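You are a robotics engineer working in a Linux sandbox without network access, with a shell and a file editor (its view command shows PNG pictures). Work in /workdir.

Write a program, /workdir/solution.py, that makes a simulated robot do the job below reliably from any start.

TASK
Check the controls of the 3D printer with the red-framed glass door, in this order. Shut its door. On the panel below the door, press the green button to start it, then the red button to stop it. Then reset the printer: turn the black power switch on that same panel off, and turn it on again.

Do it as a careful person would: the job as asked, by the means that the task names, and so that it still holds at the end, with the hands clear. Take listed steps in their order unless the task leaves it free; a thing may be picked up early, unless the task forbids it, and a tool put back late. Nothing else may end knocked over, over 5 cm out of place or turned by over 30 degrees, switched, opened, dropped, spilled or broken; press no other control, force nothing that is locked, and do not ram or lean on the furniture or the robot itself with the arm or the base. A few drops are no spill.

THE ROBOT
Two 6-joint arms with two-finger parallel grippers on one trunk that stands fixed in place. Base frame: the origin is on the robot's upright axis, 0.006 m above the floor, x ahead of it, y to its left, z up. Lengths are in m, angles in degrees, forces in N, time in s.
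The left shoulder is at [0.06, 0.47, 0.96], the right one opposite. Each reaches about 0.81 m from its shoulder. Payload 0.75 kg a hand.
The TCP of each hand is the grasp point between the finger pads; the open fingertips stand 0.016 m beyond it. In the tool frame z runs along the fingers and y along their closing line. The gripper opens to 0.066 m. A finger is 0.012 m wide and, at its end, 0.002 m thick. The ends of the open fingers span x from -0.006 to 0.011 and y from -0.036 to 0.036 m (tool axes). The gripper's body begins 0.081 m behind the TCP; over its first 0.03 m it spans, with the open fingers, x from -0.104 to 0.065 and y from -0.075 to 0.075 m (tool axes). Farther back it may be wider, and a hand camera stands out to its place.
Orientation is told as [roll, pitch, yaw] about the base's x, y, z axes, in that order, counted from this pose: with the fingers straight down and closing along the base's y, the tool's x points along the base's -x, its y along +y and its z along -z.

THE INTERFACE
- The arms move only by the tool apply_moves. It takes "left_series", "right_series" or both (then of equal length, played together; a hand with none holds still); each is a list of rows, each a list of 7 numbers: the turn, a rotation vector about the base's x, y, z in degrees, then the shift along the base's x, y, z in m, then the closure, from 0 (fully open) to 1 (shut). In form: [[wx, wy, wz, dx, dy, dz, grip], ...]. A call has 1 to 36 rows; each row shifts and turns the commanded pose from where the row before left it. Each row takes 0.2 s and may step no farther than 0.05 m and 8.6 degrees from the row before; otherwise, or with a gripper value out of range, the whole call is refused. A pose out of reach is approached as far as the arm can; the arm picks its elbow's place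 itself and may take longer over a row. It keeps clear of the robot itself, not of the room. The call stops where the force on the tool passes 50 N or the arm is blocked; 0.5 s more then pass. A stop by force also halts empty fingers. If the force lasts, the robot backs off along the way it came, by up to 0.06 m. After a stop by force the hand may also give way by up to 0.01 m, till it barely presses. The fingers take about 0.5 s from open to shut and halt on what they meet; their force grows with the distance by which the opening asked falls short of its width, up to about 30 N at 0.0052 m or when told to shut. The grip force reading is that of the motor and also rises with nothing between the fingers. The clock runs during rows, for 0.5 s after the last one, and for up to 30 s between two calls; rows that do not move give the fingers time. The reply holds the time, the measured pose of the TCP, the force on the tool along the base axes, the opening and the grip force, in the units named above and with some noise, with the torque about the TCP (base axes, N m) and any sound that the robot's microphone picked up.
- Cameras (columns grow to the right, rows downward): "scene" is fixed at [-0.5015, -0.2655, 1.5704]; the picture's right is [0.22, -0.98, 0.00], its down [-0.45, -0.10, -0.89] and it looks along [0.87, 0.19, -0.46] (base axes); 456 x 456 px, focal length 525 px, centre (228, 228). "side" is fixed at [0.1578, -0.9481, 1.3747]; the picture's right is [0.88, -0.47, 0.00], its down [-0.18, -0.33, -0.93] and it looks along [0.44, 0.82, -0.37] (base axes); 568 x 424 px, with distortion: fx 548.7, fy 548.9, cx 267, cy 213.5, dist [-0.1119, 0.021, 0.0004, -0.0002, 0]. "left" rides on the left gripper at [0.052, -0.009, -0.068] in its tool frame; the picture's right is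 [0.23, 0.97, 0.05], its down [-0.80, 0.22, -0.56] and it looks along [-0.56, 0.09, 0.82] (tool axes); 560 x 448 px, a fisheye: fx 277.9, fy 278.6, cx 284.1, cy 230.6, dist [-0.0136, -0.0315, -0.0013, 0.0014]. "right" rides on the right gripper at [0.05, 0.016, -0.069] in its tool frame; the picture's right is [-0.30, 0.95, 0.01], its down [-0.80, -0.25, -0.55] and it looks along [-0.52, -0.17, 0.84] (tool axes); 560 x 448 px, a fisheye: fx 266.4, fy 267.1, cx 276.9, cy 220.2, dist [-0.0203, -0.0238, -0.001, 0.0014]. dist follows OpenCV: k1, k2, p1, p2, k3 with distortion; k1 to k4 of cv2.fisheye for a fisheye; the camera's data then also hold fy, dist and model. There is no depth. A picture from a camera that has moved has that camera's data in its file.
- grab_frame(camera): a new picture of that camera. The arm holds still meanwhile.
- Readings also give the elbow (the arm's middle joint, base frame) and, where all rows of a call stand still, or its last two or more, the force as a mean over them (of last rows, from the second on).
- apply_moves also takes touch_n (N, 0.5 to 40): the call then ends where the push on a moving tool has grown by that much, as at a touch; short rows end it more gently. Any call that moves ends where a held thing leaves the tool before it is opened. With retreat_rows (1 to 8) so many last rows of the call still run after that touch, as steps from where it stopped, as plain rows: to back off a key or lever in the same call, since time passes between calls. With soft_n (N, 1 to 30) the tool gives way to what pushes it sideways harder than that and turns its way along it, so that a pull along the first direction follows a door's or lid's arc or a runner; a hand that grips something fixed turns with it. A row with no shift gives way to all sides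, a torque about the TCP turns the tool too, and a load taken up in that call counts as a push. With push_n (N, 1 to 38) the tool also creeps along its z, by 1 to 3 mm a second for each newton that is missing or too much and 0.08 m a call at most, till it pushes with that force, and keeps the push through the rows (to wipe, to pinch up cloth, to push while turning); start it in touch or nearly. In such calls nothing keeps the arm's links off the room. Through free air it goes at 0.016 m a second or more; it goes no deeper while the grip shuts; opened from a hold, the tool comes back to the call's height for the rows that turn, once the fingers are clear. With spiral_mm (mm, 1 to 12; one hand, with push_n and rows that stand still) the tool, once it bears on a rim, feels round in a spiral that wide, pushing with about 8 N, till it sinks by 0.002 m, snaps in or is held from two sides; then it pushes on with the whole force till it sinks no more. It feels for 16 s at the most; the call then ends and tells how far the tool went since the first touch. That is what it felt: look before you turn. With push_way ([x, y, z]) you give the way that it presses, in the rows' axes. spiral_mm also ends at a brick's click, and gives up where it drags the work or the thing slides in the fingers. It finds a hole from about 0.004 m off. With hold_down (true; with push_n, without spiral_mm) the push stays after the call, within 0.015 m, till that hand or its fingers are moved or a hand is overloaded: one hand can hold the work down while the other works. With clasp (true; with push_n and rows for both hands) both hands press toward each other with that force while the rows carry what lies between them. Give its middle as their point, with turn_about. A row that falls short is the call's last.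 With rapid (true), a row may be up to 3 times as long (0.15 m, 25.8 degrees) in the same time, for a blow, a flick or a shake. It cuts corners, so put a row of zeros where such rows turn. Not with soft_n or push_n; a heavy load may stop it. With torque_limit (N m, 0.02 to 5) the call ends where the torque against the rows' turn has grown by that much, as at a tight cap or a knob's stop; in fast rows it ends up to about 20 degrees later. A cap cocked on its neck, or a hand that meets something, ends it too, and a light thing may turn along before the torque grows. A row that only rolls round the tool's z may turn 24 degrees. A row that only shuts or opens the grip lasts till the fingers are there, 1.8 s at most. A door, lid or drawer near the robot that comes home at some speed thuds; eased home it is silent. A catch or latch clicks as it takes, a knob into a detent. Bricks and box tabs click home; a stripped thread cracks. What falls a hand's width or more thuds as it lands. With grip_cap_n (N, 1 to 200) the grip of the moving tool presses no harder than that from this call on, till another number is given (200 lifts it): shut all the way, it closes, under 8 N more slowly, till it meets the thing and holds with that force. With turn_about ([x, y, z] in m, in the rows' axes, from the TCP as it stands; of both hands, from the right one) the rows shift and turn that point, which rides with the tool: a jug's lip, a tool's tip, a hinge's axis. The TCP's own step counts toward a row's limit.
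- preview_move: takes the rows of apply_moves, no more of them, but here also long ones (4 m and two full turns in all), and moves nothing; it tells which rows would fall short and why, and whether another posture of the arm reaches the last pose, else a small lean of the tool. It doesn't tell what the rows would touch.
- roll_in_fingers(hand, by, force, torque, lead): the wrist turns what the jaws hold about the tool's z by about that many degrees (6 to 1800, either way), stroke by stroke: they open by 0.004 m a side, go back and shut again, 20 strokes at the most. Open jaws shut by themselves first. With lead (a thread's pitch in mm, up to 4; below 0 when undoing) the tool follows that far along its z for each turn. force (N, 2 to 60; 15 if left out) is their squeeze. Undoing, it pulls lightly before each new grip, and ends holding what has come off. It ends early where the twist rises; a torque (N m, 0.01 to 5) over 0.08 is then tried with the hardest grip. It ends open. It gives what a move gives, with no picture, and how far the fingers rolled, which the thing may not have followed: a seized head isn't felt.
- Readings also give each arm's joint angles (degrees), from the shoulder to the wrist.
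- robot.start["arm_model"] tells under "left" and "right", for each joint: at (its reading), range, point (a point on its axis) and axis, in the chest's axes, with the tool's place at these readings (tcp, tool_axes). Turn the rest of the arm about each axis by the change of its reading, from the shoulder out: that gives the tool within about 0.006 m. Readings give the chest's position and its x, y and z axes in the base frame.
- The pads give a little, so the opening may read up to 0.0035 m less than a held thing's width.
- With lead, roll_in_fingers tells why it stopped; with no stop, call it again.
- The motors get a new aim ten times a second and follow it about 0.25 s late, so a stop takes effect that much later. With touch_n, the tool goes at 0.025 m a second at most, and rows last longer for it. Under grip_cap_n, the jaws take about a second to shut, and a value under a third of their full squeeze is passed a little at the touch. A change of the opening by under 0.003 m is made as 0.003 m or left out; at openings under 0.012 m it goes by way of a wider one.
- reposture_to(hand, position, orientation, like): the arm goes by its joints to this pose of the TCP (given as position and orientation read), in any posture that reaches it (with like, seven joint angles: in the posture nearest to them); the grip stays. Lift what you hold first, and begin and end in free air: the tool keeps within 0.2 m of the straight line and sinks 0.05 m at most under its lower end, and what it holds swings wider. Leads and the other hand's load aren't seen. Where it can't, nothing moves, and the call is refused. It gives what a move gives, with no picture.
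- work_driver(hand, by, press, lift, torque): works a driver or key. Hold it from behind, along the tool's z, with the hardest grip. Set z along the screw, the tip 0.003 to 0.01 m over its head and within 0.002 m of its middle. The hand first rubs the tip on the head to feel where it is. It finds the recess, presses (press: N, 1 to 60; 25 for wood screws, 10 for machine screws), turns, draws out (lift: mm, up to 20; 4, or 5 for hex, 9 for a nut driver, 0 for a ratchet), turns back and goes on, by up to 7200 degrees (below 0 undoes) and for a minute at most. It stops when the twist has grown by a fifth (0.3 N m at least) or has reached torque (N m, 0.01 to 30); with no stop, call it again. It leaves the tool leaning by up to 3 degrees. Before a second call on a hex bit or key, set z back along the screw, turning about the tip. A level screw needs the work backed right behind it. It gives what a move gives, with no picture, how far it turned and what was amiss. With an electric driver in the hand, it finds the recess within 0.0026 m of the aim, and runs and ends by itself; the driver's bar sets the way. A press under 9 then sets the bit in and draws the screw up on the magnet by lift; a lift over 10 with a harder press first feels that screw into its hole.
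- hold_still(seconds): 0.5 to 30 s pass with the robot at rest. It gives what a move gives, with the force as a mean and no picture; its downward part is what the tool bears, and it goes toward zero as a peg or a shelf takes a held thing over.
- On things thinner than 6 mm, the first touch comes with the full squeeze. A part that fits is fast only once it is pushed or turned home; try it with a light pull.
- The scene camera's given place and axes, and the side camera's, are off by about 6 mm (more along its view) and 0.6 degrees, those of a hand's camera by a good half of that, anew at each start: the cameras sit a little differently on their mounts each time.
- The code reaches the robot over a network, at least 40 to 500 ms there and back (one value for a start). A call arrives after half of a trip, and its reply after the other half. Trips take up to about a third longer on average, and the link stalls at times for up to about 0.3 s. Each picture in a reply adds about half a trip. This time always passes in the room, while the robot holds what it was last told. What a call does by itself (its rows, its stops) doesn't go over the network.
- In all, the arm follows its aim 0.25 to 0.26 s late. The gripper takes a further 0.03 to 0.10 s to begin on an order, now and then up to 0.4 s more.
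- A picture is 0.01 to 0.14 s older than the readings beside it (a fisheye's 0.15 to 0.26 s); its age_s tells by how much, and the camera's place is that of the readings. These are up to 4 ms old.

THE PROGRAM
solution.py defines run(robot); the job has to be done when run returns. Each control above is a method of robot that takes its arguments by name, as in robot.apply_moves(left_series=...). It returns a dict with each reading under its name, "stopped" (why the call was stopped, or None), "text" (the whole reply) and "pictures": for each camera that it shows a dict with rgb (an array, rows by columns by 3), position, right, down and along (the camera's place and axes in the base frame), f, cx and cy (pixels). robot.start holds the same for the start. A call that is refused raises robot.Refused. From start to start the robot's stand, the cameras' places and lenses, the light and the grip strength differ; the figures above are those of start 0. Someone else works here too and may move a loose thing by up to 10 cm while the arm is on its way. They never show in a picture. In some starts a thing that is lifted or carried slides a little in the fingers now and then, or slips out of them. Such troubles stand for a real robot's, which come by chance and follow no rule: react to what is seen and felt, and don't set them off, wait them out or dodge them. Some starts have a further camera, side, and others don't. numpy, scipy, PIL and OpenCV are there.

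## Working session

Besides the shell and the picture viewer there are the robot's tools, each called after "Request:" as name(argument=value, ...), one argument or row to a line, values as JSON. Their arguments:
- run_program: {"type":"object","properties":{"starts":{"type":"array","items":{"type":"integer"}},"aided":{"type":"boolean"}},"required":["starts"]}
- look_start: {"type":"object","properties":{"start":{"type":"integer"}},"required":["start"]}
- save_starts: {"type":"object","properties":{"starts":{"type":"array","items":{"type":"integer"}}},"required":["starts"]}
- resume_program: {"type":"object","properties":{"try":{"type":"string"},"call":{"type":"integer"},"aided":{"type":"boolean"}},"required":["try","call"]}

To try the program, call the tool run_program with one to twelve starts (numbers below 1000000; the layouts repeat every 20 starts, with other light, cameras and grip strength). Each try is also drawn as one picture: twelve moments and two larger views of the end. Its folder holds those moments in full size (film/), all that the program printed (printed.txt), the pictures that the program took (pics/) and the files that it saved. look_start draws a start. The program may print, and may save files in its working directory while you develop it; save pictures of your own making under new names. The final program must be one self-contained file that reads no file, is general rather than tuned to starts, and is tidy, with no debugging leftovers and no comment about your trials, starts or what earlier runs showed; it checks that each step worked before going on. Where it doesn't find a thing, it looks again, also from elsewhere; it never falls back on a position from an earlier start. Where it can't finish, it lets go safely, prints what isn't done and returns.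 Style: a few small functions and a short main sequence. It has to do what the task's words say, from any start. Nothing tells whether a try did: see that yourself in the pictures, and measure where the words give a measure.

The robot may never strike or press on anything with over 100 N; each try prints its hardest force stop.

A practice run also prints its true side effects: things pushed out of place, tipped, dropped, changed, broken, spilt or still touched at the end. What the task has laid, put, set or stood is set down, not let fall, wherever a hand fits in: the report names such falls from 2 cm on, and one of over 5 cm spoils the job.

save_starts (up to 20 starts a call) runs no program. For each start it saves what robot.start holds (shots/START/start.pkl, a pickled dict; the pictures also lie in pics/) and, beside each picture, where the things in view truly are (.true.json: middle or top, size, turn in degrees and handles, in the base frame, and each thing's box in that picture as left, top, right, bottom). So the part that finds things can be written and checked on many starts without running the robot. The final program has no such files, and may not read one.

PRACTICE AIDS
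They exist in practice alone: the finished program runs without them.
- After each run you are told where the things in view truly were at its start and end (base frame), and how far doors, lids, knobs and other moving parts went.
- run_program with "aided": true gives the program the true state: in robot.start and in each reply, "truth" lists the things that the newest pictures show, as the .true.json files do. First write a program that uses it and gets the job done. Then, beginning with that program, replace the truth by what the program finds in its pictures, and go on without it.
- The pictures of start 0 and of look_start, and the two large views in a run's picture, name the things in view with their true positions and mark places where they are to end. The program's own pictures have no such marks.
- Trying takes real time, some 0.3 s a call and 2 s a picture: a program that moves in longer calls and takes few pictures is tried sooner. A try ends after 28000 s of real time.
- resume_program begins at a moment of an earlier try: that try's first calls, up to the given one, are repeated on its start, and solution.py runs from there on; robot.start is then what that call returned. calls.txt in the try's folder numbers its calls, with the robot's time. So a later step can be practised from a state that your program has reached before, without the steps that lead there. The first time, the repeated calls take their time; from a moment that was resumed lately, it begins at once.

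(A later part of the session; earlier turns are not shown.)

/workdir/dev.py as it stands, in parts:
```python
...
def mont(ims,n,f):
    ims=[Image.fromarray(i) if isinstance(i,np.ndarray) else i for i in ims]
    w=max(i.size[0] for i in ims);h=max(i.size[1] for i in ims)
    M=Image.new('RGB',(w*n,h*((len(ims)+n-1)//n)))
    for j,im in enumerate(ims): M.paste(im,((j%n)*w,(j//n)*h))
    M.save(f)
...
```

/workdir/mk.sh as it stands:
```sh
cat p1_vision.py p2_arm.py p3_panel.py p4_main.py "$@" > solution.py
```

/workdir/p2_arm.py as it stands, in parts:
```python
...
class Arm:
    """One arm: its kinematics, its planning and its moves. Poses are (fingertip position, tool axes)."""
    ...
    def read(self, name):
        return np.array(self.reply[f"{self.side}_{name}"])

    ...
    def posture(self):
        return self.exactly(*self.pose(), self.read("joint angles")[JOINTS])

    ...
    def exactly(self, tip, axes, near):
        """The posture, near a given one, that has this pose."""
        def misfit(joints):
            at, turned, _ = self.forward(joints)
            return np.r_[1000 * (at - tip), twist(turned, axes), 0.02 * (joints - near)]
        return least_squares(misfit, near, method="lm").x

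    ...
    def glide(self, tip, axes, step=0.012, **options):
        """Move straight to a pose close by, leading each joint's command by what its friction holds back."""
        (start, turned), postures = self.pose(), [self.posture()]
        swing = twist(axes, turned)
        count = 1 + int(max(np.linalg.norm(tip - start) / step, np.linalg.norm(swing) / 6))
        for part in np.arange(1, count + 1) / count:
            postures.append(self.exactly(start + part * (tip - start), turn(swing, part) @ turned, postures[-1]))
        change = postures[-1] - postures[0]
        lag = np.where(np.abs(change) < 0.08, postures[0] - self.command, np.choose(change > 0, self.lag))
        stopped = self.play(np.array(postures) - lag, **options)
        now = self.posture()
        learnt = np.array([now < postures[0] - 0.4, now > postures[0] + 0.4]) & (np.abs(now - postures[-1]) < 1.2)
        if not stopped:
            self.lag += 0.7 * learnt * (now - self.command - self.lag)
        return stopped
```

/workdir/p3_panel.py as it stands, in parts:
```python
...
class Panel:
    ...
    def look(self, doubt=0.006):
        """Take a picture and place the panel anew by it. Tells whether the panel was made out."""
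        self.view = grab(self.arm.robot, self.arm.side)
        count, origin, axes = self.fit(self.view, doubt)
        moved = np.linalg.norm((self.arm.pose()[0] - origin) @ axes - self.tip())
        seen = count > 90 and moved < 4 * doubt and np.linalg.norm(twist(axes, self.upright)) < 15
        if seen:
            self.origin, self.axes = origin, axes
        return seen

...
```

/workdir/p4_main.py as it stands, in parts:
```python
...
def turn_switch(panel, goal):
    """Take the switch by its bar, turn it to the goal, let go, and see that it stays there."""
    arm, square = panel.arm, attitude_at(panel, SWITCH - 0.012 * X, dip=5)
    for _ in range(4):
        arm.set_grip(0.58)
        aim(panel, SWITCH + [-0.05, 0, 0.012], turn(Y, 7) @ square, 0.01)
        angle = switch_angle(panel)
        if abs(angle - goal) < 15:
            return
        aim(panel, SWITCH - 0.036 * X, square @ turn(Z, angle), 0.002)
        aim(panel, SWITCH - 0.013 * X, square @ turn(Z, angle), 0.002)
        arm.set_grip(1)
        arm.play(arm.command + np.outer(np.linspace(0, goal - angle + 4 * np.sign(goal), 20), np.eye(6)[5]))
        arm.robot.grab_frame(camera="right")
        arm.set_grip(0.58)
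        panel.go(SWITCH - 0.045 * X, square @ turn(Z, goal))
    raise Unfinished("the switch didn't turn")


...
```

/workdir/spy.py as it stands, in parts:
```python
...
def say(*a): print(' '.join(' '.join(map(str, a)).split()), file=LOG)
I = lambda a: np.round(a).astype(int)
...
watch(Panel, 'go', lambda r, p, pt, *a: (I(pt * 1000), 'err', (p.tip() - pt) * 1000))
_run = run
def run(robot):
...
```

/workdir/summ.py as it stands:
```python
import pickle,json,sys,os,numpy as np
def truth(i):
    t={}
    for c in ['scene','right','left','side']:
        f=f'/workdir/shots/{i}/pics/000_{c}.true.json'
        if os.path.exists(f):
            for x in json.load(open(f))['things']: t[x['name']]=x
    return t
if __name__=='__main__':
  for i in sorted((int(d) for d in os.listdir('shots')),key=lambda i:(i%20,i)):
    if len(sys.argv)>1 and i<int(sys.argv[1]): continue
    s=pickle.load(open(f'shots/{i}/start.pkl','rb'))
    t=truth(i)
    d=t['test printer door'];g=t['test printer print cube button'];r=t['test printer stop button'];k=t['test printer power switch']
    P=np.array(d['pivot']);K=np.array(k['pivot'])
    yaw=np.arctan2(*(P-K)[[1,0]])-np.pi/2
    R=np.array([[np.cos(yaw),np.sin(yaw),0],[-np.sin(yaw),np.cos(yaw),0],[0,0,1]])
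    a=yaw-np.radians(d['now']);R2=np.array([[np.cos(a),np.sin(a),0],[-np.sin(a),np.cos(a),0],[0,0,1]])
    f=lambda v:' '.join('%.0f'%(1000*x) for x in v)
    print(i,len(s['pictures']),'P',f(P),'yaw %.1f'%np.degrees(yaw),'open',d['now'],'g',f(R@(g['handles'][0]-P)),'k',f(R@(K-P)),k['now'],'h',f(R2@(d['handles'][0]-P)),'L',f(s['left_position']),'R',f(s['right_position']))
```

```bash
cd /workdir && cat runs/007_start1/log.txt | cut -c1-170 | grep -v "repos" | tail -n +3 | head -190 | sed 's/ \[(.door., -0.0), (.prin., -0.0), (.stop., -0.0),/ [/'
```

```text
# fit_printer 218 [537 144 915] -0.7 90.9
6 pic right [('door', 91.2), ('prin', -0.0), ('stop', -0.0), ('powe', 90.0)]
# fit_printer 253 [538 143 917] -0.9 90.7
# plan_swing right []
# plan_swing left [23]
10 apply l 36 t 47 q [75 18 61 -9 46 11] F [ -6 20 -10] M [-30 0 -10] w 0.0
11 apply l 16 t 50 q [ 67 45 31 -14 24 16] F [-11 28 0] M [27 7 10] w 0.0
12 apply l 8 t 53 q [ 71 40 32 -11 48 13] F [ 11 -32 10] M [-25 -2 -7] w 0.0
13 pic scene [('door', 22.0), ('prin', -0.0), ('stop', -0.0), ('powe', 90.0)]
14 pic side [('door', 22.0), ('prin', -0.0), ('stop', -0.0), ('powe', 90.0)]
# door_angle 21.7
# plan_swing right [5]
# plan_swing left [22]
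24 apply r 18 t 70 q [ 33 -9 94 -20 43 23] F [-14 -6 -8] M [-26 35 -17] w 0.0
25 apply r 8 t 72 q [ 42 -16 101 -27 46 32] F [13 9 7] M [ 29 -19 16] w 0.0
26 pic scene [('door', 5.5), ('prin', -0.0), ('stop', -0.0), ('powe', 90.0), ('prin', 0.0)]
27 pic side [('door', 5.5), ('prin', -0.0), ('stop', -0.0), ('powe', 90.0), ('prin', 0.0)]
# door_angle 5.6
# swing_door DONE
39 pic right [('door', 5.5), ('prin', -0.0), ('stop', -0.0), ('powe', 90.0)]
# fit 309 tip [-105.4 -389.7 -13.4] moved [ 8.5 -20.6 16.8] rot [ 1.2 -1.6 2.7]
# face_panel DONE
# attitude_at [ 0 12 0]
40 apply r 4 t 89 q [ 59 18 136 64 -66 -23] F [ 0 -5 -11] M [ 4 32 23] w 0.0
# go [-105 -385 19] err [-0.4 -0.6 -0.2]
41 apply r 17 t 94 q [ 46 24 123 54 -57 -25] F [-10 -8 6] M [ 7 -5 -13] w 0.0
# go [ -12 -385 19] err [-0.3 -1.3 -1.7]
42 apply r 12 {'push_n': 12} t 97 q [ 44 25 120 53 -55 -26] F [-30 -15 9] M [ 8 -42 -60] w 0.0 ['heard: click']
# push True 6.1
44 apply r 6 t 99 q [ 52 21 130 58 -62 -24] F [ 10 11 -10] M [-4 36 25] w 0.0
# go [ -60 -385 19] err [ 0.8 -1.3 -1.4]
# latch_door DONE
# attitude_at [ 0 18 1]
45 apply r 16 t 103 q [ 64 43 95 80 -59 -42] F [ -6 -15 5] M [ -8 -34 -22] w 0.0
# go [ -56 -223 -46] err [-2.9 -0.6 -0.5]
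46 pic right [ ('powe', 90.0), ('prin', 0.0)]
# fit 298 tip [ -67.7 -223. -47.3] moved [-8.8 0.5 -1.3] rot [ 1.4 -1.6 3. ]
47 apply r 5 t 106 q [ 60 45 89 78 -55 -45] F [ -9 -12 7] M [ -4 -15 -31] w 0.0
# go [ -23 -223 -46] err [-0.9 1.3 -1.8]
48 pic right [ ('powe', 90.0), ('prin', 0.0)]
# fit 241 tip [ -24.5 -219.8 -48.6] moved [-0.6 1.7 -1.3] rot [ 1. -1.3 3.3]
49 apply r 2 t 107 q [ 59 45 90 77 -54 -45] F [ 8 17 -10] M [ -1 -18 -37] w 0.0
# go [ -23 -223 -46] err [-0.5 -0. -7. ]
50 pic right [ ('powe', 90.0), ('prin', 0.0)]
# fit 231 tip [ -22.8 -221.9 -50.9] moved [0.7 0.9 1.5] rot [ 1.1 -1.4 3.1]
51 apply r 2 t 109 q [ 59 45 90 77 -55 -45] F [ 11 16 -10] M [ 2 21 39] w 0.0
# go [ -23 -223 -46] err [-0.5 -3.5 -7.5]
52 pic right [ ('powe', 90.0), ('prin', 0.0)]
# fit 228 tip [ -23.4 -226.1 -53. ] moved [ 0.1 0.2 -0. ] rot [ 1.2 -1.1 3.1]
53 apply r 2 t 110 q [ 59 45 90 77 -54 -45] F [ 8 17 -12] M [ -5 -25 -28] w 0.0
# go [ -23 -223 -46] err [-1.1 -2. -8.7]
54 pic right [ ('powe', 90.0), ('prin', 0.0)]
# fit 221 tip [ -24.1 -225.1 -54.4] moved [ 0. -0.3 -0.2] rot [ 1.2 -1.5 3.1]
55 apply r 2 t 112 q [ 59 45 90 77 -55 -44] F [-1 -5 -7] M [11 39 24] w 0.0
# go [ -23 -223 -46] err [-0.7 -2.9 -6.4]
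56 pic right [ ('powe', 90.0), ('prin', 0.0)]
# fit 227 tip [ -24. -225.6 -52.4] moved [-0.3 0.1 -0.5] rot [ 1.2 -1.3 3.1]
57 apply r 2 t 113 q [ 59 45 90 78 -55 -45] F [-4 -5 -7] M [ -6 -35 -24] w 0.0
# go [ -23 -223 -46] err [-0.5 -1. -5.4]
58 pic right [ ('powe', 90.0), ('prin', 0.0)]
# fit 231 tip [ -23.3 -223.8 -50.6] moved [ 0.2 -0. 0.3] rot [ 1.2 -1.1 3. ]
59 apply r 12 {'push_n': 6} t 117 q [ 58 45 87 78 -52 -47] F [-9 -6 1] M [-5 23 20] w 0.0 ['heard: click']
# push True -6.6
61 apply r 4 t 119 q [ 62 43 94 78 -57 -43] F [ 8 12 -10] M [ 0 28 36] w 0.0
# go [ -51 -223 -46] err [-0.4 -0.6 -7. ]
# press_button DONE
# attitude_at [ 0 18 0]
62 apply r 7 t 121 q [ 58 36 109 72 -57 -34] F [ 8 13 -10] M [ 4 28 4] w 0.0
# go [ -56 -290 -46] err [-0.1 1.4 0.8]
63 pic right [ ('powe', 90.0), ('prin', 0.0)]
# fit 247 tip [ -53.4 -290. -44.6] moved [ 2.6 -1. 0.2] rot [ 1.3 -1.3 3.1]
64 apply r 4 t 123 q [ 55 38 105 70 -54 -36] F [ -9 -12 6] M [ 2 -24 -32] w 0.0
# go [ -23 -290 -46] err [-1.6 0.5 -1.1]
65 pic right [ ('powe', 90.0), ('prin', 0.0)]
# fit 195 tip [ -25.7 -289.7 -46.4] moved [-1.2 0.2 0.2] rot [ 1.2 -0.8 3.1]
66 apply r 12 {'push_n': 6} t 127 q [ 53 39 101 70 -52 -37] F [-7 -6 6] M [-3 21 17] w 0.0 ['heard: click']
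# push True -7.7
68 apply r 4 t 129 q [ 58 36 109 72 -56 -34] F [ 9 14 -11] M [-2 29 31] w 0.0
# go [ -51 -290 -46] err [ 0.1 -2. -0.6]
# press_button DONE
# attitude_at [0 5 0]
69 apply r 2 t 130 q [ 58 36 109 72 -56 -34] F [ 8 11 -11] M [-6 21 21] w 28.1
70 apply r 7 t 132 q [ 52 32 122 57 -63 -21] F [ 8 12 -12] M [ 2 45 5] w 28.1
# go [ -50 -358 -34] err [1.1 0.9 1.2]
71 pic right [ ('powe', 90.0), ('prin', 0.0)]
# fit 209 tip [ -45.2 -358. -32.3] moved [ 3.7 -0.9 0. ] rot [ 1.3 -0.9 3.1]
# switch_angle 45
72 apply r 9 t 135 q [ 51 39 119 53 -72 28] F [-8 -9 9] M [-2 44 4] w 28.1
# go [ -36 -358 -46] err [-0.1 -1.4 0.7]
73 pic right [ ('powe', 90.0), ('prin', 0.0)]
# fit 123 tip [ -37.5 -363.6 -43.5] moved [-1.3 -4.2 1.3] rot [ 1.9 -0.7 3.2]
74 apply r 2 t 137 q [ 52 40 118 53 -72 29] F [ -8 -10 9] M [ -6 -38 -4] w 28.1
# go [ -36 -358 -46] err [-0.9 0.9 -0.1]
75 pic right [ ('powe', 90.0), ('prin', 0.0)]
# fit 122 tip [ -37.2 -357. -45. ] moved [-0.3 0. 0.6] rot [ 1.5 -0.8 3.3]
76 apply r 4 t 139 q [ 49 41 114 51 -69 28] F [-10 -9 8] M [ 8 -33 -20] w 28.1
# go [ -13 -358 -46] err [-0.3 0.3 1.4]
77 pic right [ ('powe', 90.0), ('prin', 0.0)]
# fit 105 tip [ -13.5 -356.3 -45.1] moved [-0.2 1.4 -1. ] rot [ 1.4 -0.8 3.4]
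78 apply r 2 t 141 q [ 49 41 114 51 -69 28] F [-11 -10 8] M [ 0 -56 0] w 10.4
79 apply r 20 t 145 q [ 49 41 114 53 -70 -65] F [-21 -14 9] M [ 41 -79 -63] w 10.2 ['heard: click']
80 pic right [ ('powe', -0.0), ('prin', 0.0)]
81 apply r 2 t 147 q [ 49 41 114 51 -69 -67] F [ -8 -10 8] M [ 9 -33 -25] w 28.2
82 apply r 4 t 148 q [ 53 40 119 54 -72 -62] F [ 9 10 -13] M [-3 40 10] w 28.2
# go [ -45 -358 -46] err [ 1.3 0.9 -0. ]
83 apply r 2 t 149 q [ 53 40 119 54 -72 -61] F [ 8 10 -12] M [-4 49 6] w 28.2
84 apply r 9 t 152 q [ 53 32 122 58 -63 -22] F [ 6 11 -12] M [ -9 -39 -5] w 28.2
# go [ -50 -358 -34] err [-1.6 1.7 1.2]
85 pic right [ ('powe', -0.0), ('prin', 0.0)]
# fit 213 tip [ -49.7 -354.1 -33.2] moved [ 1.8 2.2 -0.9] rot [ 1.8 -0.5 2.8]
# switch_angle -42
# turn_switch DONE
# attitude_at [0 5 0]
86 apply r 2 t 153 q [ 53 32 122 58 -63 -22] F [ 5 9 -12] M [ -8 -39 -9] w 28.2
87 apply r 2 t 154 q [ 53 32 122 58 -63 -21] F [ 7 11 -13] M [ -5 -34 -15] w 28.2
# go [ -50 -358 -34] err [-0.8 0.1 0.2]
88 pic right [ ('powe', -0.0), ('prin', 0.0)]
# fit 211 tip [ -50.5 -358.1 -33. ] moved [ 0.3 -0.1 0.3] rot [ 1.4 -0.8 3. ]
# switch_angle -42
89 apply r 9 t 157 q [ 52 40 118 53 -72 -58] F [-8 -9 9] M [ 6 42 2] w 28.2
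# go [ -36 -358 -46] err [0.9 0.3 0.5]
90 pic right [ ('powe', -0.0), ('prin', 0.0)]
# fit 126 tip [ -35.9 -354.5 -47.3] moved [-0.7 3.2 -2.3] rot [0.9 1.2 3.2]
91 apply r 2 t 158 q [ 51 38 120 53 -69 -60] F [ 7 9 -14] M [ 2 -32 -12] w 28.2
# go [ -36 -358 -46] err [-0.4 1.1 0.4]
92 pic right [ ('powe', -0.0), ('prin', 0.0)]
# fit 101 tip [ -35.7 -358.2 -45.1] moved [ 0.7 -1.3 0.1] rot [ 1.3 -0.1 0.7]
93 apply r 3 t 160 q [ 49 40 114 54 -69 -61] F [ -9 -10 8] M [ -3 -38 -4] w 28.2
# go [ -13 -358 -46] err [ 0.9 -0.3 -0.2]
94 pic right [ ('powe', -0.0), ('prin', 0.0)]
# fit 135 tip [ -13.9 -356.7 -46.6] moved [-1.9 1.6 -0.9] rot [1.4 1.1 3. ]
95 apply r 2 t 162 q [ 49 40 114 54 -69 -61] F [-8 -7 7] M [ -4 -17 -28] w 10.2
96 apply r 20 t 166 q [ 49 40 114 53 -68 28] F [2 2 4] M [-62 7 50] w 11.1 ['heard: click']
97 pic right [ ('powe', 90.0), ('prin', 0.0)]
98 apply r 2 t 168 q [ 49 40 114 54 -68 29] F [-2 -3 5] M [-7 28 17] w 28.1
99 apply r 4 t 169 q [ 52 37 121 54 -70 29] F [ 8 10 -14] M [ 6 46 3] w 28.1
# go [ -45 -358 -46] err [ 0.2 0.6 -0.9]
100 apply r 2 t 170 q [ 52 37 121 54 -70 29] F [ 9 10 -13] M [ 5 45 6] w 28.1
101 apply r 9 t 173 q [ 52 30 123 58 -60 -22] F [ 7 7 -13] M [ -5 -37 -10] w 28.1
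# go [ -50 -358 -34] err [-1. -0.2 -1.9]
102 pic right [ ('powe', 90.0), ('prin', 0.0)]
# fit 218 tip [ -48.2 -361.3 -30.8] moved [ 2.9 -3.1 4.6] rot [ 1.2 -0.6 2.7]
# switch_angle 45
# turn_switch DONE
103 apply r 5 t 175 q [ 58 27 128 63 -64 -21] F [ 9 10 -12] M [-3 36 27] w 28.1
# go [ -90 -358 -26] err [ 1.7 -0.2 2.8]
```

View /workdir/runs/007_start1/film.png

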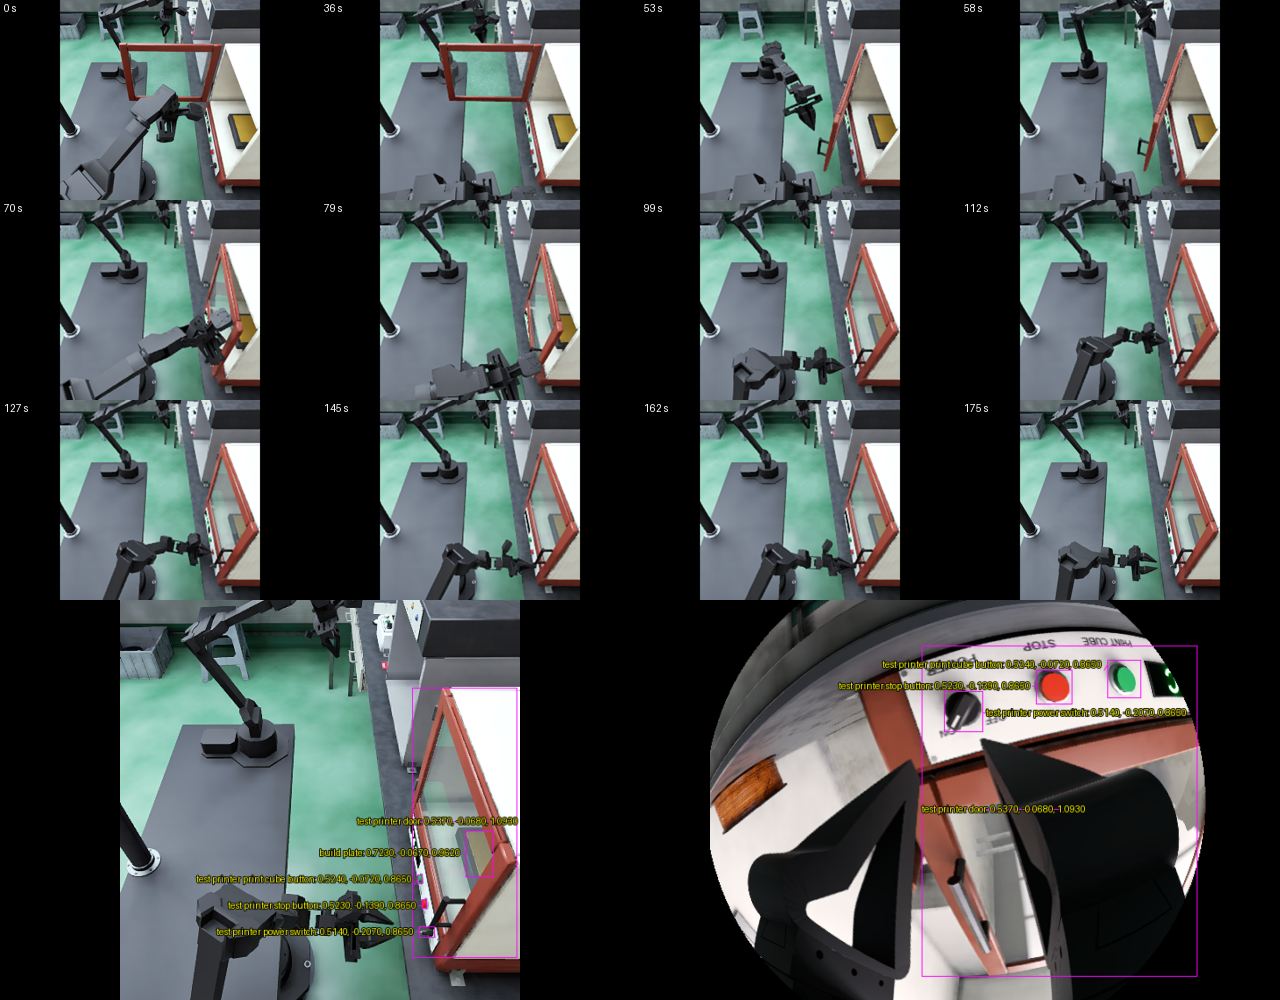

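```bash
cd /workdir && ls runs/007_start1/pics | grep png | tr '\n' ' '; python3 - <<'E'
from dev import *
import glob
f=sorted(glob.glob('runs/007_start1/pics/*right.png'))
n=lambda k:[x for x in f if f'/{k:03d}_' in x][0]
mont([np.array(Image.open(n(k)).convert('RGB'))[:330] for k in(6,65,75,77,80,85,92,94,97)],3,'pics/a.png')
E
```

```text
000_left.png 000_right.png 000_scene.png 000_side.png 007_right.png 017_scene.png 018_side.png 033_scene.png 034_side.png 048_right.png 057_right.png 060_right.png 062_right.png 064_right.png 066_right.png 069_right.png 071_right.png 077_right.png 079_right.png 086_right.png 089_right.png 091_right.png 093_right.png 097_right.png 102_right.png 106_right.png 108_right.png 110_right.png 112_right.png 116_right.png 122_right.png Traceback (most recent call last):
  File "<stdin>", line 5, in <module>
  File "<stdin>", line 4, in <lambda>
IndexError: list index out of range
```

View /workdir/pics/a.png

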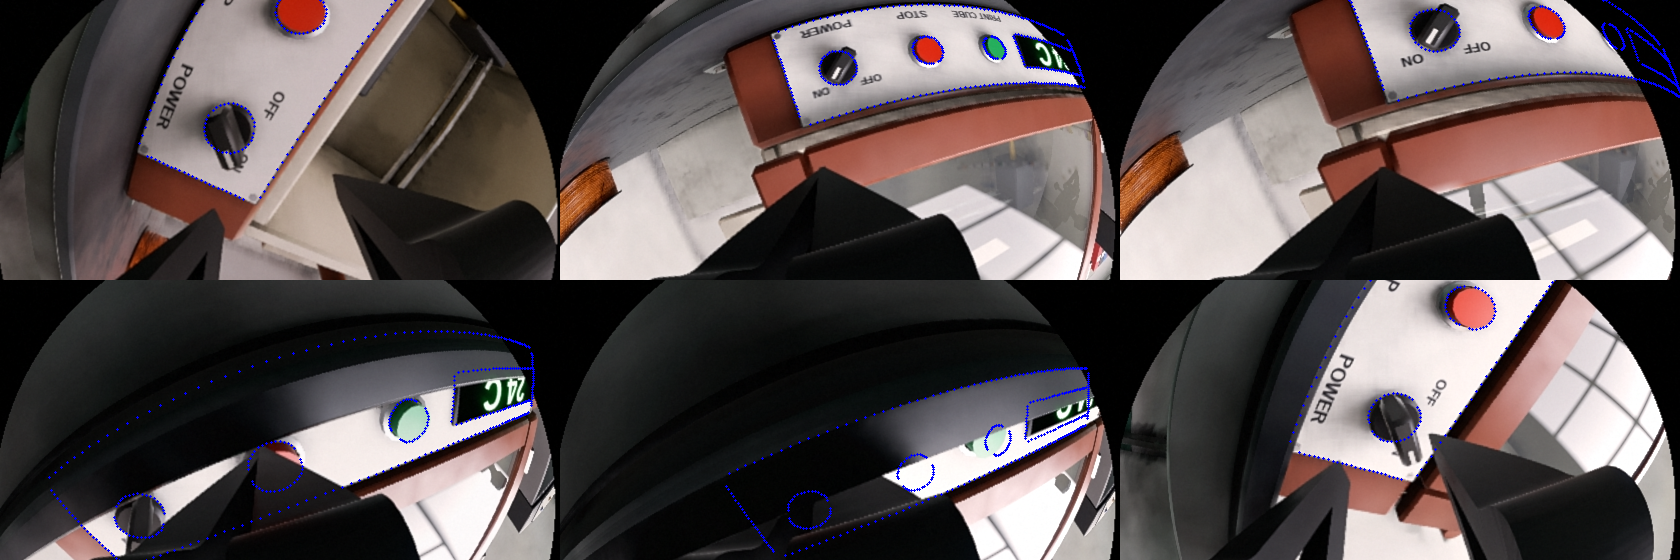

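```bash
cd /workdir && cat > m.py <<'E'
from dev import *
import glob,sys
f=sorted(glob.glob(f'runs/{sys.argv[1]}*/pics/*{sys.argv[3] if len(sys.argv)>3 else "right"}.png'))
print(len(f))
mont([np.array(Image.open(f[k]).convert('RGB'))[:int(sys.argv[4]) if len(sys.argv)>4 else 300] for k in eval(sys.argv[2])],3,'pics/a.png')
E
python3 m.py 007 1,11,14,15,16,17,20,21,22
```

```text
24
```

View /workdir/pics/a.png

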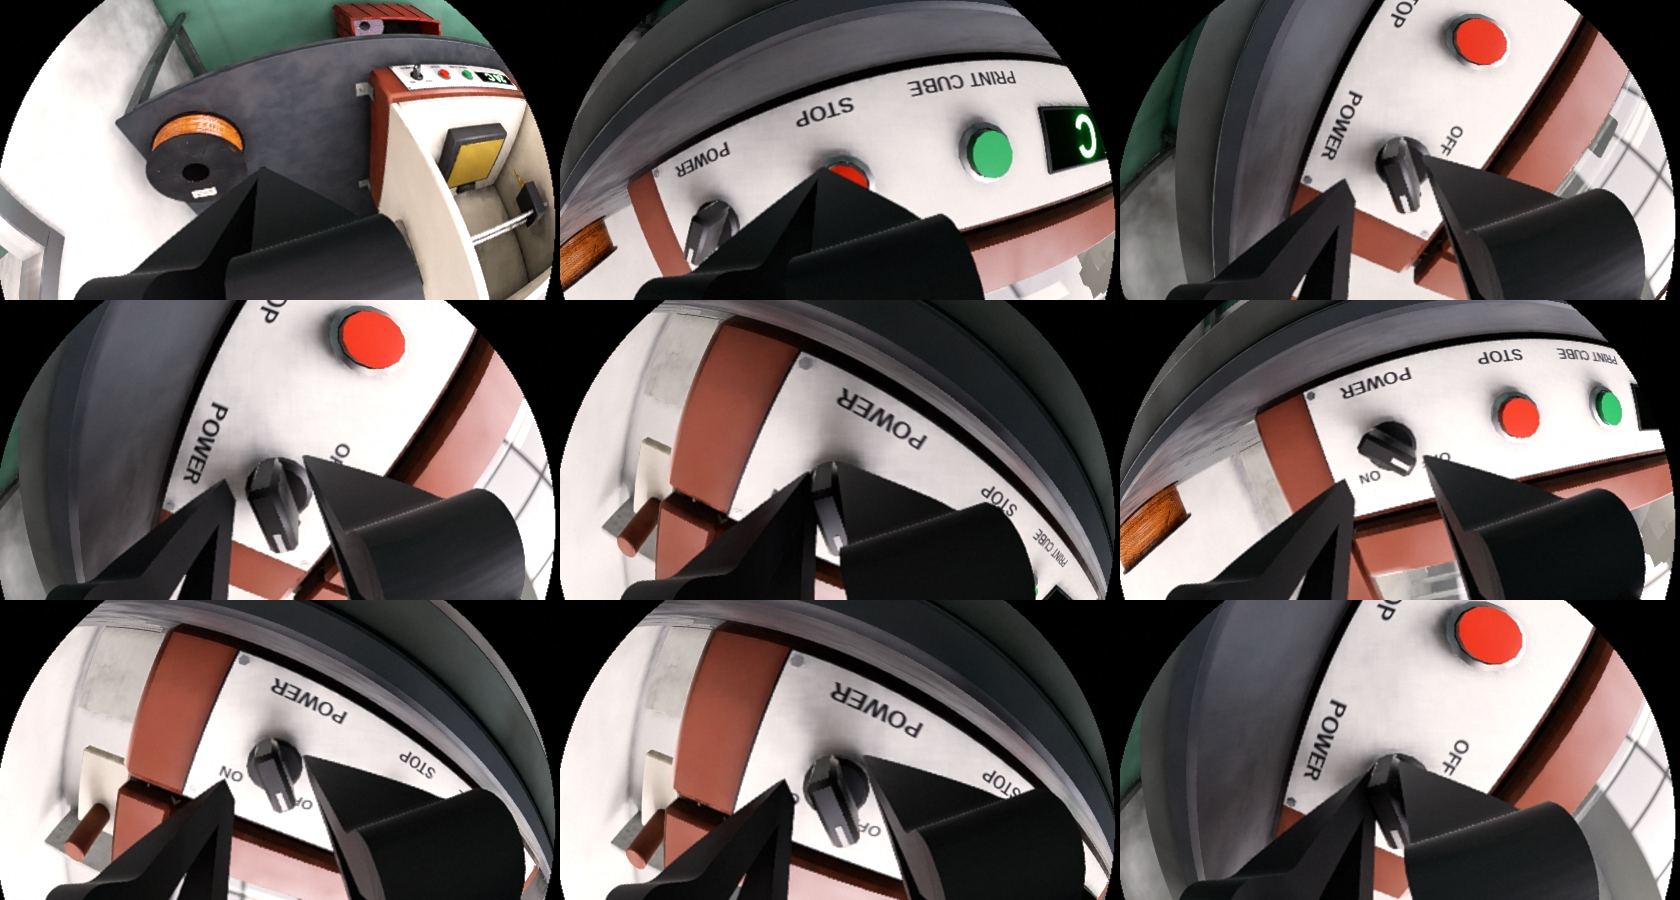

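```bash
cd /workdir && python3 - <<'E'
s=open('p2_arm.py').read()
s=s.replace('''        learnt = np.array([now < postures[0] - 0.4, now > postures[0] + 0.4]) & (np.abs(now - postures[-1]) < 1.2)
''','''        learnt = np.array([change <= -0.08, change >= 0.08]) & (np.abs(now - postures[-1]) < 1.5)
''')
open('p2_arm.py','w').write(s)
s=open('p3_panel.py').read()
s=s.replace("count > 90 and","count > (70 if doubt < 0.01 else 130) and")
open('p3_panel.py','w').write(s)
s=open('p4_main.py').read()
s=s.replace('''        arm.robot.grab_frame(camera="right")\n''','')
open('p4_main.py','w').write(s)
s=open('spy.py').read()
s=s.replace("_run = run","""_glide = Arm.glide
def glide(s, tip, axes, **k):
    a = s.posture(); b = s.exactly(tip, axes, a); r = _glide(s, tip, axes, **k); n = s.posture()
    say('  # glide want', I(100 * (b - a)), 'miss', I(100 * (n - b)), 'off', I(100 * (n - s.command))); return r
Arm.glide = glide
_run = run""")
open('spy.py','w').write(s)
E
sh mk.sh spy.py; ls runs/007_start1 runs/007_start1/pics | head -20
cat > rep.py <<'E'
import sys,glob,re,numpy as np
for d in sorted(glob.glob('runs/*')):
    n=int(d[5:8])
    if n<int(sys.argv[1]) or (len(sys.argv)>2 and n>int(sys.argv[2])): continue
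    try: L=open(d+'/log.txt').read().split('\n')
    except OSError: continue
    g=lambda k:[l.split(k,1)[1].strip() for l in L if l.startswith(k)]
    F=[np.linalg.norm(np.array(m.group(1).split(),float)) for l in L for m in [re.search(r' F \[(.*?)\]',l)] if m]
    Q=np.array([np.array(m.group(1).split(),float) for l in L for m in [re.search(r' q \[(.*?)\]',l)] if m])
    c=[int(x.split()[0]) for x in g('# fit ')]
    print(d[5:],'score',[x.split()[0] for x in g('# fit_printer')],'door',g('# door_angle'),'looks',len(c),'min',min(c,default=0),'first',re.findall(r'moved (\[.*?\])',' '.join(g('# fit ')))[:1],'push',g('# push'),[int(x) for x in re.findall(r"push_n': (\d+)",' '.join(L))],'sw',g('# switch_angle'),'Fmax',round(max(F)),'elb',Q[:,2].max(),end='\n',file=(o:=__import__('io').StringIO()))
    print(o.getvalue().replace("'",'').replace('True','T'),end='')
    for l in L:
        if re.search(r"\['(?!heard: click'\])|REFUSED|Error|Unfinished:",l): print('    ',l[:260])
E
```

```text
runs/007_start1:
calls.txt
film
film.png
log.txt
pics
printed.txt
solution.py

runs/007_start1/pics:
000_left.json
000_left.png
000_right.json
000_right.png
000_scene.json
000_scene.png
000_side.json
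000_side.png
007_right.json
007_right.png
```

Request:
run_program(
  starts=[0,8,9,11,4,5],
)

```text
start 0: the program ran to its end; ended at 183 s after 104 calls; force stops 0; side effects: none; picture: runs/008_start0/film.png
truly, at the start (base frame, m): test printer door middle [0.447, -0.051, 1.091], turned to 90.1 degrees (shut 0.0, open 110.0); test printer print cube button middle [0.666, -0.26, 0.864], slid to -0.0 (shut 0.0, open 0.004); test printer stop button middle [0.668, -0.328, 0.864], slid to -0.0 (shut 0.0, open 0.004); test printer power switch middle [0.661, -0.396, 0.864], turned to 90.0 degrees (shut 0.0, open 90.0); viewing booth lamp dial middle [0.636, 0.58, 1.269], turned to 0.0 degrees (shut 0.0, open 150.0)
truly, at the end (base frame, m): test printer door middle [0.679, -0.256, 1.091], turned to -0.0 degrees (shut 0.0, open 110.0); test printer print cube button middle [0.666, -0.26, 0.864], slid to -0.0 (shut 0.0, open 0.004); test printer stop button middle [0.668, -0.328, 0.864], slid to -0.0 (shut 0.0, open 0.004); test printer power switch middle [0.661, -0.396, 0.864], turned to 90.0 degrees (shut 0.0, open 90.0); build plate middle [0.865, -0.248, 0.96], turned 92.0 degrees; viewing booth lamp dial middle [0.636, 0.58, 1.269], turned to 0.0 degrees (shut 0.0, open 150.0); filament spool middle [0.806, -0.73, 0.847], turned 49.0 degrees
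truly, parts that move: test printer door turns from 0 (shut) to 110 (open) degrees: 90.1 at the start, -0 to 90.1 on the way, -0 at the end; test printer print cube button slides from 0 (shut) to 4 (open) mm: -0 at the start, -0 to 4 on the way, -0 at the end; test printer stop button slides from 0 (shut) to 4 (open) mm: -0 at the start, -0 to 4 on the way, -0 at the end; test printer power switch turns from 0 (shut) to 90 (open) degrees: 90 at the start, -0 to 90 on the way, 90 at the end; viewing booth lamp dial turns from 0 (shut) to 150 (open) degrees: 0 at the start, 0 to 0 on the way, 0 at the end; test printer print head slides from 0 (shut) to 260 (open) mm: 0 at the start, 0 to 0 on the way, 0 at the end

start 8: the program ran to its end; ended at 100 s after 40 calls; force stops 0; side effects: none; picture: runs/008_start8/film.png
truly, at the start (base frame, m): test printer door middle [0.431, 0.314, 1.095], turned to 108.1 degrees (shut 0.0, open 110.0); test printer print cube button middle [0.659, 0.049, 0.868], slid to -0.0 (shut 0.0, open 0.004); test printer stop button middle [0.665, -0.018, 0.868], slid to -0.0 (shut 0.0, open 0.004); test printer power switch middle [0.662, -0.086, 0.868], turned to 90.0 degrees (shut 0.0, open 90.0); viewing booth lamp dial middle [0.582, 0.887, 1.273], turned to 0.0 degrees (shut 0.0, open 150.0)
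truly, at the end (base frame, m): test printer door middle [0.672, 0.054, 1.095], turned to -0.0 degrees (shut 0.0, open 110.0); test printer print cube button middle [0.659, 0.049, 0.868], slid to -0.0 (shut 0.0, open 0.004); test printer stop button middle [0.665, -0.018, 0.868], slid to -0.0 (shut 0.0, open 0.004); test printer power switch middle [0.662, -0.086, 0.868], turned to 90.0 degrees (shut 0.0, open 90.0); filament spool middle [0.771, -0.45, 0.852], turned 44.0 degrees
truly, parts that move: test printer door turns from 0 (shut) to 110 (open) degrees: 108.1 at the start, -0 to 108.1 on the way, -0 at the end; test printer print cube button slides from 0 (shut) to 4 (open) mm: -0 at the start, -0 to -0 on the way, -0 at the end; test printer stop button slides from 0 (shut) to 4 (open) mm: -0 at the start, -0 to -0 on the way, -0 at the end; test printer power switch turns from 0 (shut) to 90 (open) degrees: 90 at the start, 90 to 90 on the way, 90 at the end; viewing booth lamp dial turns from 0 (shut) to 150 (open) degrees: 0 at the start, 0 to 0 on the way, 0 at the end; test printer print head slides from 0 (shut) to 260 (open) mm: 0 at the start, 0 to 0 on the way, 0 at the end
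FAILED Unfinished('the panel is out of reach')

start 9: the program ran to its end; ended at 167 s after 94 calls; force stops 0; side effects: none; picture: runs/008_start9/film.png
truly, at the start (base frame, m): test printer door middle [0.475, -0.299, 1.101], turned to 60.3 degrees (shut 0.0, open 110.0); test printer print cube button middle [0.503, -0.508, 0.874], slid to -0.0 (shut 0.0, open 0.004); test printer stop button middle [0.45, -0.55, 0.874], slid to -0.0 (shut 0.0, open 0.004); test printer power switch middle [0.391, -0.585, 0.874], turned to 90.0 degrees (shut 0.0, open 90.0)
truly, at the end (base frame, m): test printer door middle [0.514, -0.515, 1.101], turned to -0.0 degrees (shut 0.0, open 110.0); test printer print cube button middle [0.503, -0.508, 0.874], slid to -0.0 (shut 0.0, open 0.004); test printer stop button middle [0.45, -0.55, 0.874], slid to -0.0 (shut 0.0, open 0.004); test printer power switch middle [0.391, -0.585, 0.874], turned to 90.0 degrees (shut 0.0, open 90.0); build plate middle [0.632, -0.659, 0.97], turned 38.0 degrees; filament spool middle [0.165, -0.883, 0.857], turned 57.0 degrees
truly, parts that move: test printer door turns from 0 (shut) to 110 (open) degrees: 60.3 at the start, -0 to 60.3 on the way, -0 at the end; test printer print cube button slides from 0 (shut) to 4 (open) mm: -0 at the start, -0 to 3.5 on the way, -0 at the end; test printer stop button slides from 0 (shut) to 4 (open) mm: -0 at the start, -0 to 4 on the way, -0 at the end; test printer power switch turns from 0 (shut) to 90 (open) degrees: 90 at the start, -0 to 90 on the way, 90 at the end; test printer print head slides from 0 (shut) to 260 (open) mm: 0 at the start, 0 to 0 on the way, 0 at the end

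start 11: the program ran to its end; ended at 47 s after 13 calls; force stops 0; side effects: none; picture: runs/008_start11/film.png
truly, at the start (base frame, m): test printer door middle [0.392, 0.202, 1.095], turned to 67.0 degrees (shut 0.0, open 110.0); test printer print cube button middle [0.576, 0.059, 0.868], slid to -0.0 (shut 0.0, open 0.004); test printer stop button middle [0.572, -0.008, 0.868], slid to -0.0 (shut 0.0, open 0.004); test printer power switch middle [0.559, -0.075, 0.868], turned to 90.0 degrees (shut 0.0, open 90.0)
truly, at the end (base frame, m): test printer door middle [0.392, 0.202, 1.095], turned to 67.0 degrees (shut 0.0, open 110.0); test printer print cube button middle [0.576, 0.059, 0.868], slid to -0.0 (shut 0.0, open 0.004); test printer stop button middle [0.572, -0.008, 0.868], slid to -0.0 (shut 0.0, open 0.004); test printer power switch middle [0.559, -0.075, 0.868], turned to 90.0 degrees (shut 0.0, open 90.0)
truly, parts that move: test printer door turns from 0 (shut) to 110 (open) degrees: 67 at the start, 67 to 67 on the way, 67 at the end; test printer print cube button slides from 0 (shut) to 4 (open) mm: -0 at the start, -0 to -0 on the way, -0 at the end; test printer stop button slides from 0 (shut) to 4 (open) mm: -0 at the start, -0 to -0 on the way, -0 at the end; test printer power switch turns from 0 (shut) to 90 (open) degrees: 90 at the start, 90 to 90 on the way, 90 at the end
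FAILED Refused('row 5 steps farther than a row can; nothing moved')

start 4: the program ran to its end; ended at 168 s after 90 calls; force stops 0; side effects: none; picture: runs/008_start4/film.png
truly, at the start (base frame, m): test printer door middle [0.544, -0.353, 1.105], turned to 63.3 degrees (shut 0.0, open 110.0); test printer print cube button middle [0.571, -0.572, 0.877], slid to -0.0 (shut 0.0, open 0.004); test printer stop button middle [0.519, -0.615, 0.877], slid to -0.0 (shut 0.0, open 0.004); test printer power switch middle [0.461, -0.651, 0.877], turned to 90.0 degrees (shut 0.0, open 90.0)
truly, at the end (base frame, m): test printer door middle [0.583, -0.579, 1.105], turned to -0.0 degrees (shut 0.0, open 110.0); test printer print cube button middle [0.571, -0.572, 0.877], slid to -0.0 (shut 0.0, open 0.004); test printer stop button middle [0.519, -0.615, 0.877], slid to -0.0 (shut 0.0, open 0.004); test printer power switch middle [0.461, -0.651, 0.877], turned to 90.0 degrees (shut 0.0, open 90.0); build plate middle [0.703, -0.721, 0.974], turned 39.0 degrees; filament spool middle [0.208, -0.954, 0.861], turned -12.0 degrees
truly, parts that move: test printer door turns from 0 (shut) to 110 (open) degrees: 63.3 at the start, -0 to 63.3 on the way, -0 at the end; test printer print cube button slides from 0 (shut) to 4 (open) mm: -0 at the start, -0 to 3.5 on the way, -0 at the end; test printer stop button slides from 0 (shut) to 4 (open) mm: -0 at the start, -0 to -0 on the way, -0 at the end; test printer power switch turns from 0 (shut) to 90 (open) degrees: 90 at the start, -0 to 90 on the way, 90 at the end; test printer print head slides from 0 (shut) to 260 (open) mm: 0 at the start, 0 to 0 on the way, 0 at the end

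start 5: the program ran to its end; ended at 182 s after 90 calls; force stops 1, the hardest at 55 N; side effects: none; picture: runs/008_start5/film.png
truly, at the start (base frame, m): test printer door middle [0.42, 0.17, 1.104], turned to 97.5 degrees (shut 0.0, open 110.0); test printer print cube button middle [0.654, -0.053, 0.877], slid to -0.0 (shut 0.0, open 0.004); test printer stop button middle [0.66, -0.121, 0.877], slid to -0.0 (shut 0.0, open 0.004); test printer power switch middle [0.658, -0.189, 0.877], turned to 90.0 degrees (shut 0.0, open 90.0); viewing booth lamp dial middle [0.572, 0.784, 1.282], turned to 0.0 degrees (shut 0.0, open 150.0)
truly, at the end (base frame, m): test printer door middle [0.667, -0.048, 1.104], turned to 0.0 degrees (shut 0.0, open 110.0); test printer print cube button middle [0.654, -0.053, 0.877], slid to -0.0 (shut 0.0, open 0.004); test printer stop button middle [0.66, -0.121, 0.877], slid to -0.0 (shut 0.0, open 0.004); test printer power switch middle [0.658, -0.189, 0.877], turned to 90.0 degrees (shut 0.0, open 90.0); build plate middle [0.852, -0.028, 0.973], turned 95.0 degrees; viewing booth lamp dial middle [0.572, 0.784, 1.282], turned to 0.0 degrees (shut 0.0, open 150.0)
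truly, parts that move: test printer door turns from 0 (shut) to 110 (open) degrees: 97.5 at the start, 0 to 97.5 on the way, 0 at the end; test printer print cube button slides from 0 (shut) to 4 (open) mm: -0 at the start, -0 to 4 on the way, -0 at the end; test printer stop button slides from 0 (shut) to 4 (open) mm: -0 at the start, -0 to 4 on the way, -0 at the end; test printer power switch turns from 0 (shut) to 90 (open) degrees: 90 at the start, -0 to 90 on the way, 90 at the end; viewing booth lamp dial turns from 0 (shut) to 150 (open) degrees: 0 at the start, 0 to 0 on the way, 0 at the end; test printer print head slides from 0 (shut) to 260 (open) mm: 0 at the start, 0 to 0 on the way, 0 at the end
```

```bash
cd /workdir && python3 rep.py 7
```

```text
007_start1 score [218, 253] door [21.7, 5.6] looks 20 min 101 first [[ 8.5 -20.6 16.8]] push [T 6.1, T -6.6, T -7.7] [12, 6, 6] sw [45, -42, -42, 45] Fmax 35 elb 140.0
008_start0 score [198, 257] door [7.0] looks 27 min 48 first [[-7.3 -2.8 15.3]] push [T 1.8, T -6.2, T -8.1] [12, 6, 6] sw [45, -42, -42, 45] Fmax 35 elb 135.0
008_start11 score [203, 232] door [] looks 0 min 0 first [] push [] [] sw [] Fmax 31 elb 95.0
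     13 apply_moves REFUSED row 5 steps farther than a row can; nothing moved
008_start4 score [171, 221] door [3.2] looks 19 min 98 first [[ 23.9 -16.9 2.7]] push [T 15.5, T 0.7, T 0.0] [12, 22, 6, 6] sw [45, -42, -45, 45] Fmax 33 elb 158.0
008_start5 score [188, 221] door [35.7, 4.9] looks 17 min 107 first [[-7.6 1. 13.1]] push [T -3.8, T -12.1, T -11.7] [12, 6, 6] sw [45, -42, -42, 45] Fmax 47 elb 118.0
     46 apply r 12 {'push_n': 6} t 116 q [ 46 57 61 82 -40 -62] F [-7 -4 2] M [ 7 7 23] w 1.2 ['heard: click', 'stops so far: 1, the hardest at 55 N', 'stopped in row 7 (right hand): the force on the tool passed its limit at 55 N (the readings are from after the st
     47 repos r 0 t 117 q [ 47 57 64 78 -41 -58] F [14 13 -6] M [11 30 29] w 0.0 ['stops so far: 1, the hardest at 55 N']
     48 apply r 4 t 118 q [ 49 51 74 75 -43 -53] F [ 14 16 -10] M [10 31 25] w 0.0 ['stops so far: 1, the hardest at 55 N']
     49 apply r 7 t 120 q [ 44 43 88 67 -42 -44] F [ 12 14 -10] M [ -5 -19 -30] w 0.0 ['stops so far: 1, the hardest at 55 N']
     51 apply r 5 t 123 q [ 41 47 80 67 -39 -48] F [-14 -10 5] M [ 2 -15 -30] w 0.0 ['stops so far: 1, the hardest at 55 N']
     53 apply r 12 {'push_n': 6} t 127 q [ 40 49 77 69 -38 -50] F [-40 -23 10] M [-20 -39 -28] w 0.0 ['heard: click', 'stops so far: 1, the hardest at 55 N']
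     54 repos r 0 t 128 q [ 41 49 79 67 -39 -48] F [12 8 -4] M [12 33 21] w 0.0 ['stops so far: 1, the hardest at 55 N']
     55 apply r 4 t 129 q [ 43 44 86 66 -41 -45] F [14 13 -9] M [12 35 23] w 0.0 ['stops so far: 1, the hardest at 55 N']
     56 apply r 2 t 130 q [ 43 44 86 66 -41 -45] F [ 14 12 -10] M [ 8 24 19] w 28.1 ['stops so far: 1, the hardest at 55 N']
     57 apply r 7 t 133 q [ 37 39 99 49 -46 -30] F [ 13 11 -11] M [ 8 41 14] w 28.1 ['stops so far: 1, the hardest at 55 N']
     59 apply r 9 t 136 q [ 36 46 95 41 -56 22] F [-11 -7 8] M [ 1 41 7] w 28.1 ['stops so far: 1, the hardest at 55 N']
     61 apply r 3 t 138 q [ 35 48 89 41 -52 21] F [-14 -9 7] M [ 0 -32 -8] w 28.1 ['stops so far: 1, the hardest at 55 N']
     63 apply r 2 t 140 q [ 35 48 89 41 -52 21] F [-14 -9 8] M [ 13 -27 -25] w 28.1 ['stops so far: 1, the hardest at 55 N']
     65 apply r 2 t 142 q [ 35 48 89 41 -52 20] F [-13 -8 8] M [ 6 -14 31] w 10.5 ['stops so far: 1, the hardest at 55 N']
     66 apply r 20 t 147 q [ 35 48 89 41 -51 -71] F [-12 -7 6] M [ 68 -26 -47] w 10.5 ['heard: click', 'stops so far: 1, the hardest at 55 N']
     68 apply r 4 t 150 q [ 37 46 97 40 -57 -63] F [ 13 9 -11] M [-7 32 25] w 27.3 ['stops so far: 1, the hardest at 55 N']
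     69 apply r 2 t 151 q [ 37 45 97 40 -57 -63] F [ 15 10 -12] M [-6 35 20] w 27.3 ['stops so far: 1, the hardest at 55 N']
     70 apply r 9 t 154 q [ 37 39 99 48 -48 -25] F [ 13 10 -12] M [ -5 -18 -12] w 27.3 ['stops so far: 1, the hardest at 55 N']
     72 apply r 2 t 156 q [ 37 39 99 48 -48 -24] F [ 12 10 -11] M [-3 -7 -9] w 27.3 ['stops so far: 1, the hardest at 55 N']
     73 apply r 2 t 157 q [ 37 40 99 46 -48 -24] F [-5 -4 6] M [ 0 25 16] w 27.3 ['stops so far: 1, the hardest at 55 N']
     75 apply r 9 t 160 q [ 36 46 95 39 -55 -60] F [-10 -6 8] M [ 8 44 7] w 27.3 ['stops so far: 1, the hardest at 55 N']
     77 apply r 2 t 162 q [ 36 46 95 41 -55 -61] F [ 12 8 -11] M [ -3 -16 2] w 27.3 ['stops so far: 1, the hardest at 55 N']
     79 apply r 3 t 164 q [ 35 47 90 41 -50 -63] F [-14 -8 7] M [ 1 -33 -10] w 27.3 ['stops so far: 1, the hardest at 55 N']
     81 apply r 2 t 166 q [ 35 49 88 42 -54 -64] F [-11 -10 8] M [ 0 33 24] w 27.3 ['stops so far: 1, the hardest at 55 N']
     83 apply r 2 t 168 q [ 35 49 88 43 -54 -65] F [-14 -12 8] M [-21 11 29] w 10.9 ['stops so far: 1, the hardest at 55 N']
     84 apply r 20 t 172 q [ 36 49 88 44 -54 23] F [-7 -4 5] M [-79 -30 28] w 11.7 ['heard: click', 'stops so far: 1, the hardest at 55 N']
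     85 apply r 2 t 174 q [ 36 49 88 44 -54 26] F [-12 -10 5] M [ -1 -33 -9] w 27.7 ['stops so far: 1, the hardest at 55 N']
     86 apply r 4 t 175 q [ 38 46 95 46 -57 23] F [ 12 9 -12] M [14 38 6] w 27.7 ['stops so far: 1, the hardest at 55 N']
     87 apply r 2 t 176 q [ 38 45 95 46 -57 23] F [ 11 8 -10] M [-1 31 21] w 27.7 ['stops so far: 1, the hardest at 55 N']
     88 apply r 10 t 179 q [ 38 40 98 52 -48 -27] F [ 13 10 -11] M [ -5 -35 -18] w 27.7 ['stops so far: 1, the hardest at 55 N']
     90 apply r 5 t 182 q [ 41 34 106 53 -52 -22] F [12 9 -9] M [-6 28 29] w 27.7 ['stops so far: 1, the hardest at 55 N']
008_start8 score [171, 200] door [20.2, 5.3] looks 1 min 344 first [[ 6.8 -2.4 9.3]] push [T 8.5] [12] sw [] Fmax 44 elb 114.0
     Traceback (most recent call last): File "solution.py", line 711, in run try: _run(Spy(robot)) ~~~~^^^^^^^^^^^^ File "solution.py", line 661, in run press_button(panel, GREEN_BUTTON) ~~~~~~~~~~~~^^^^^^^^^^^^^^^^^^^^^ File "solution.py", line 692, in g r = f(*a,
008_start9 score [198, 265] door [6.2] looks 20 min 80 first [[-11.5 23.6 10.2]] push [T 6.0, T -3.7, T -2.7] [12, 22, 6, 6, 14] sw [45, -42, -42, 48] Fmax 31 elb 163.0
```

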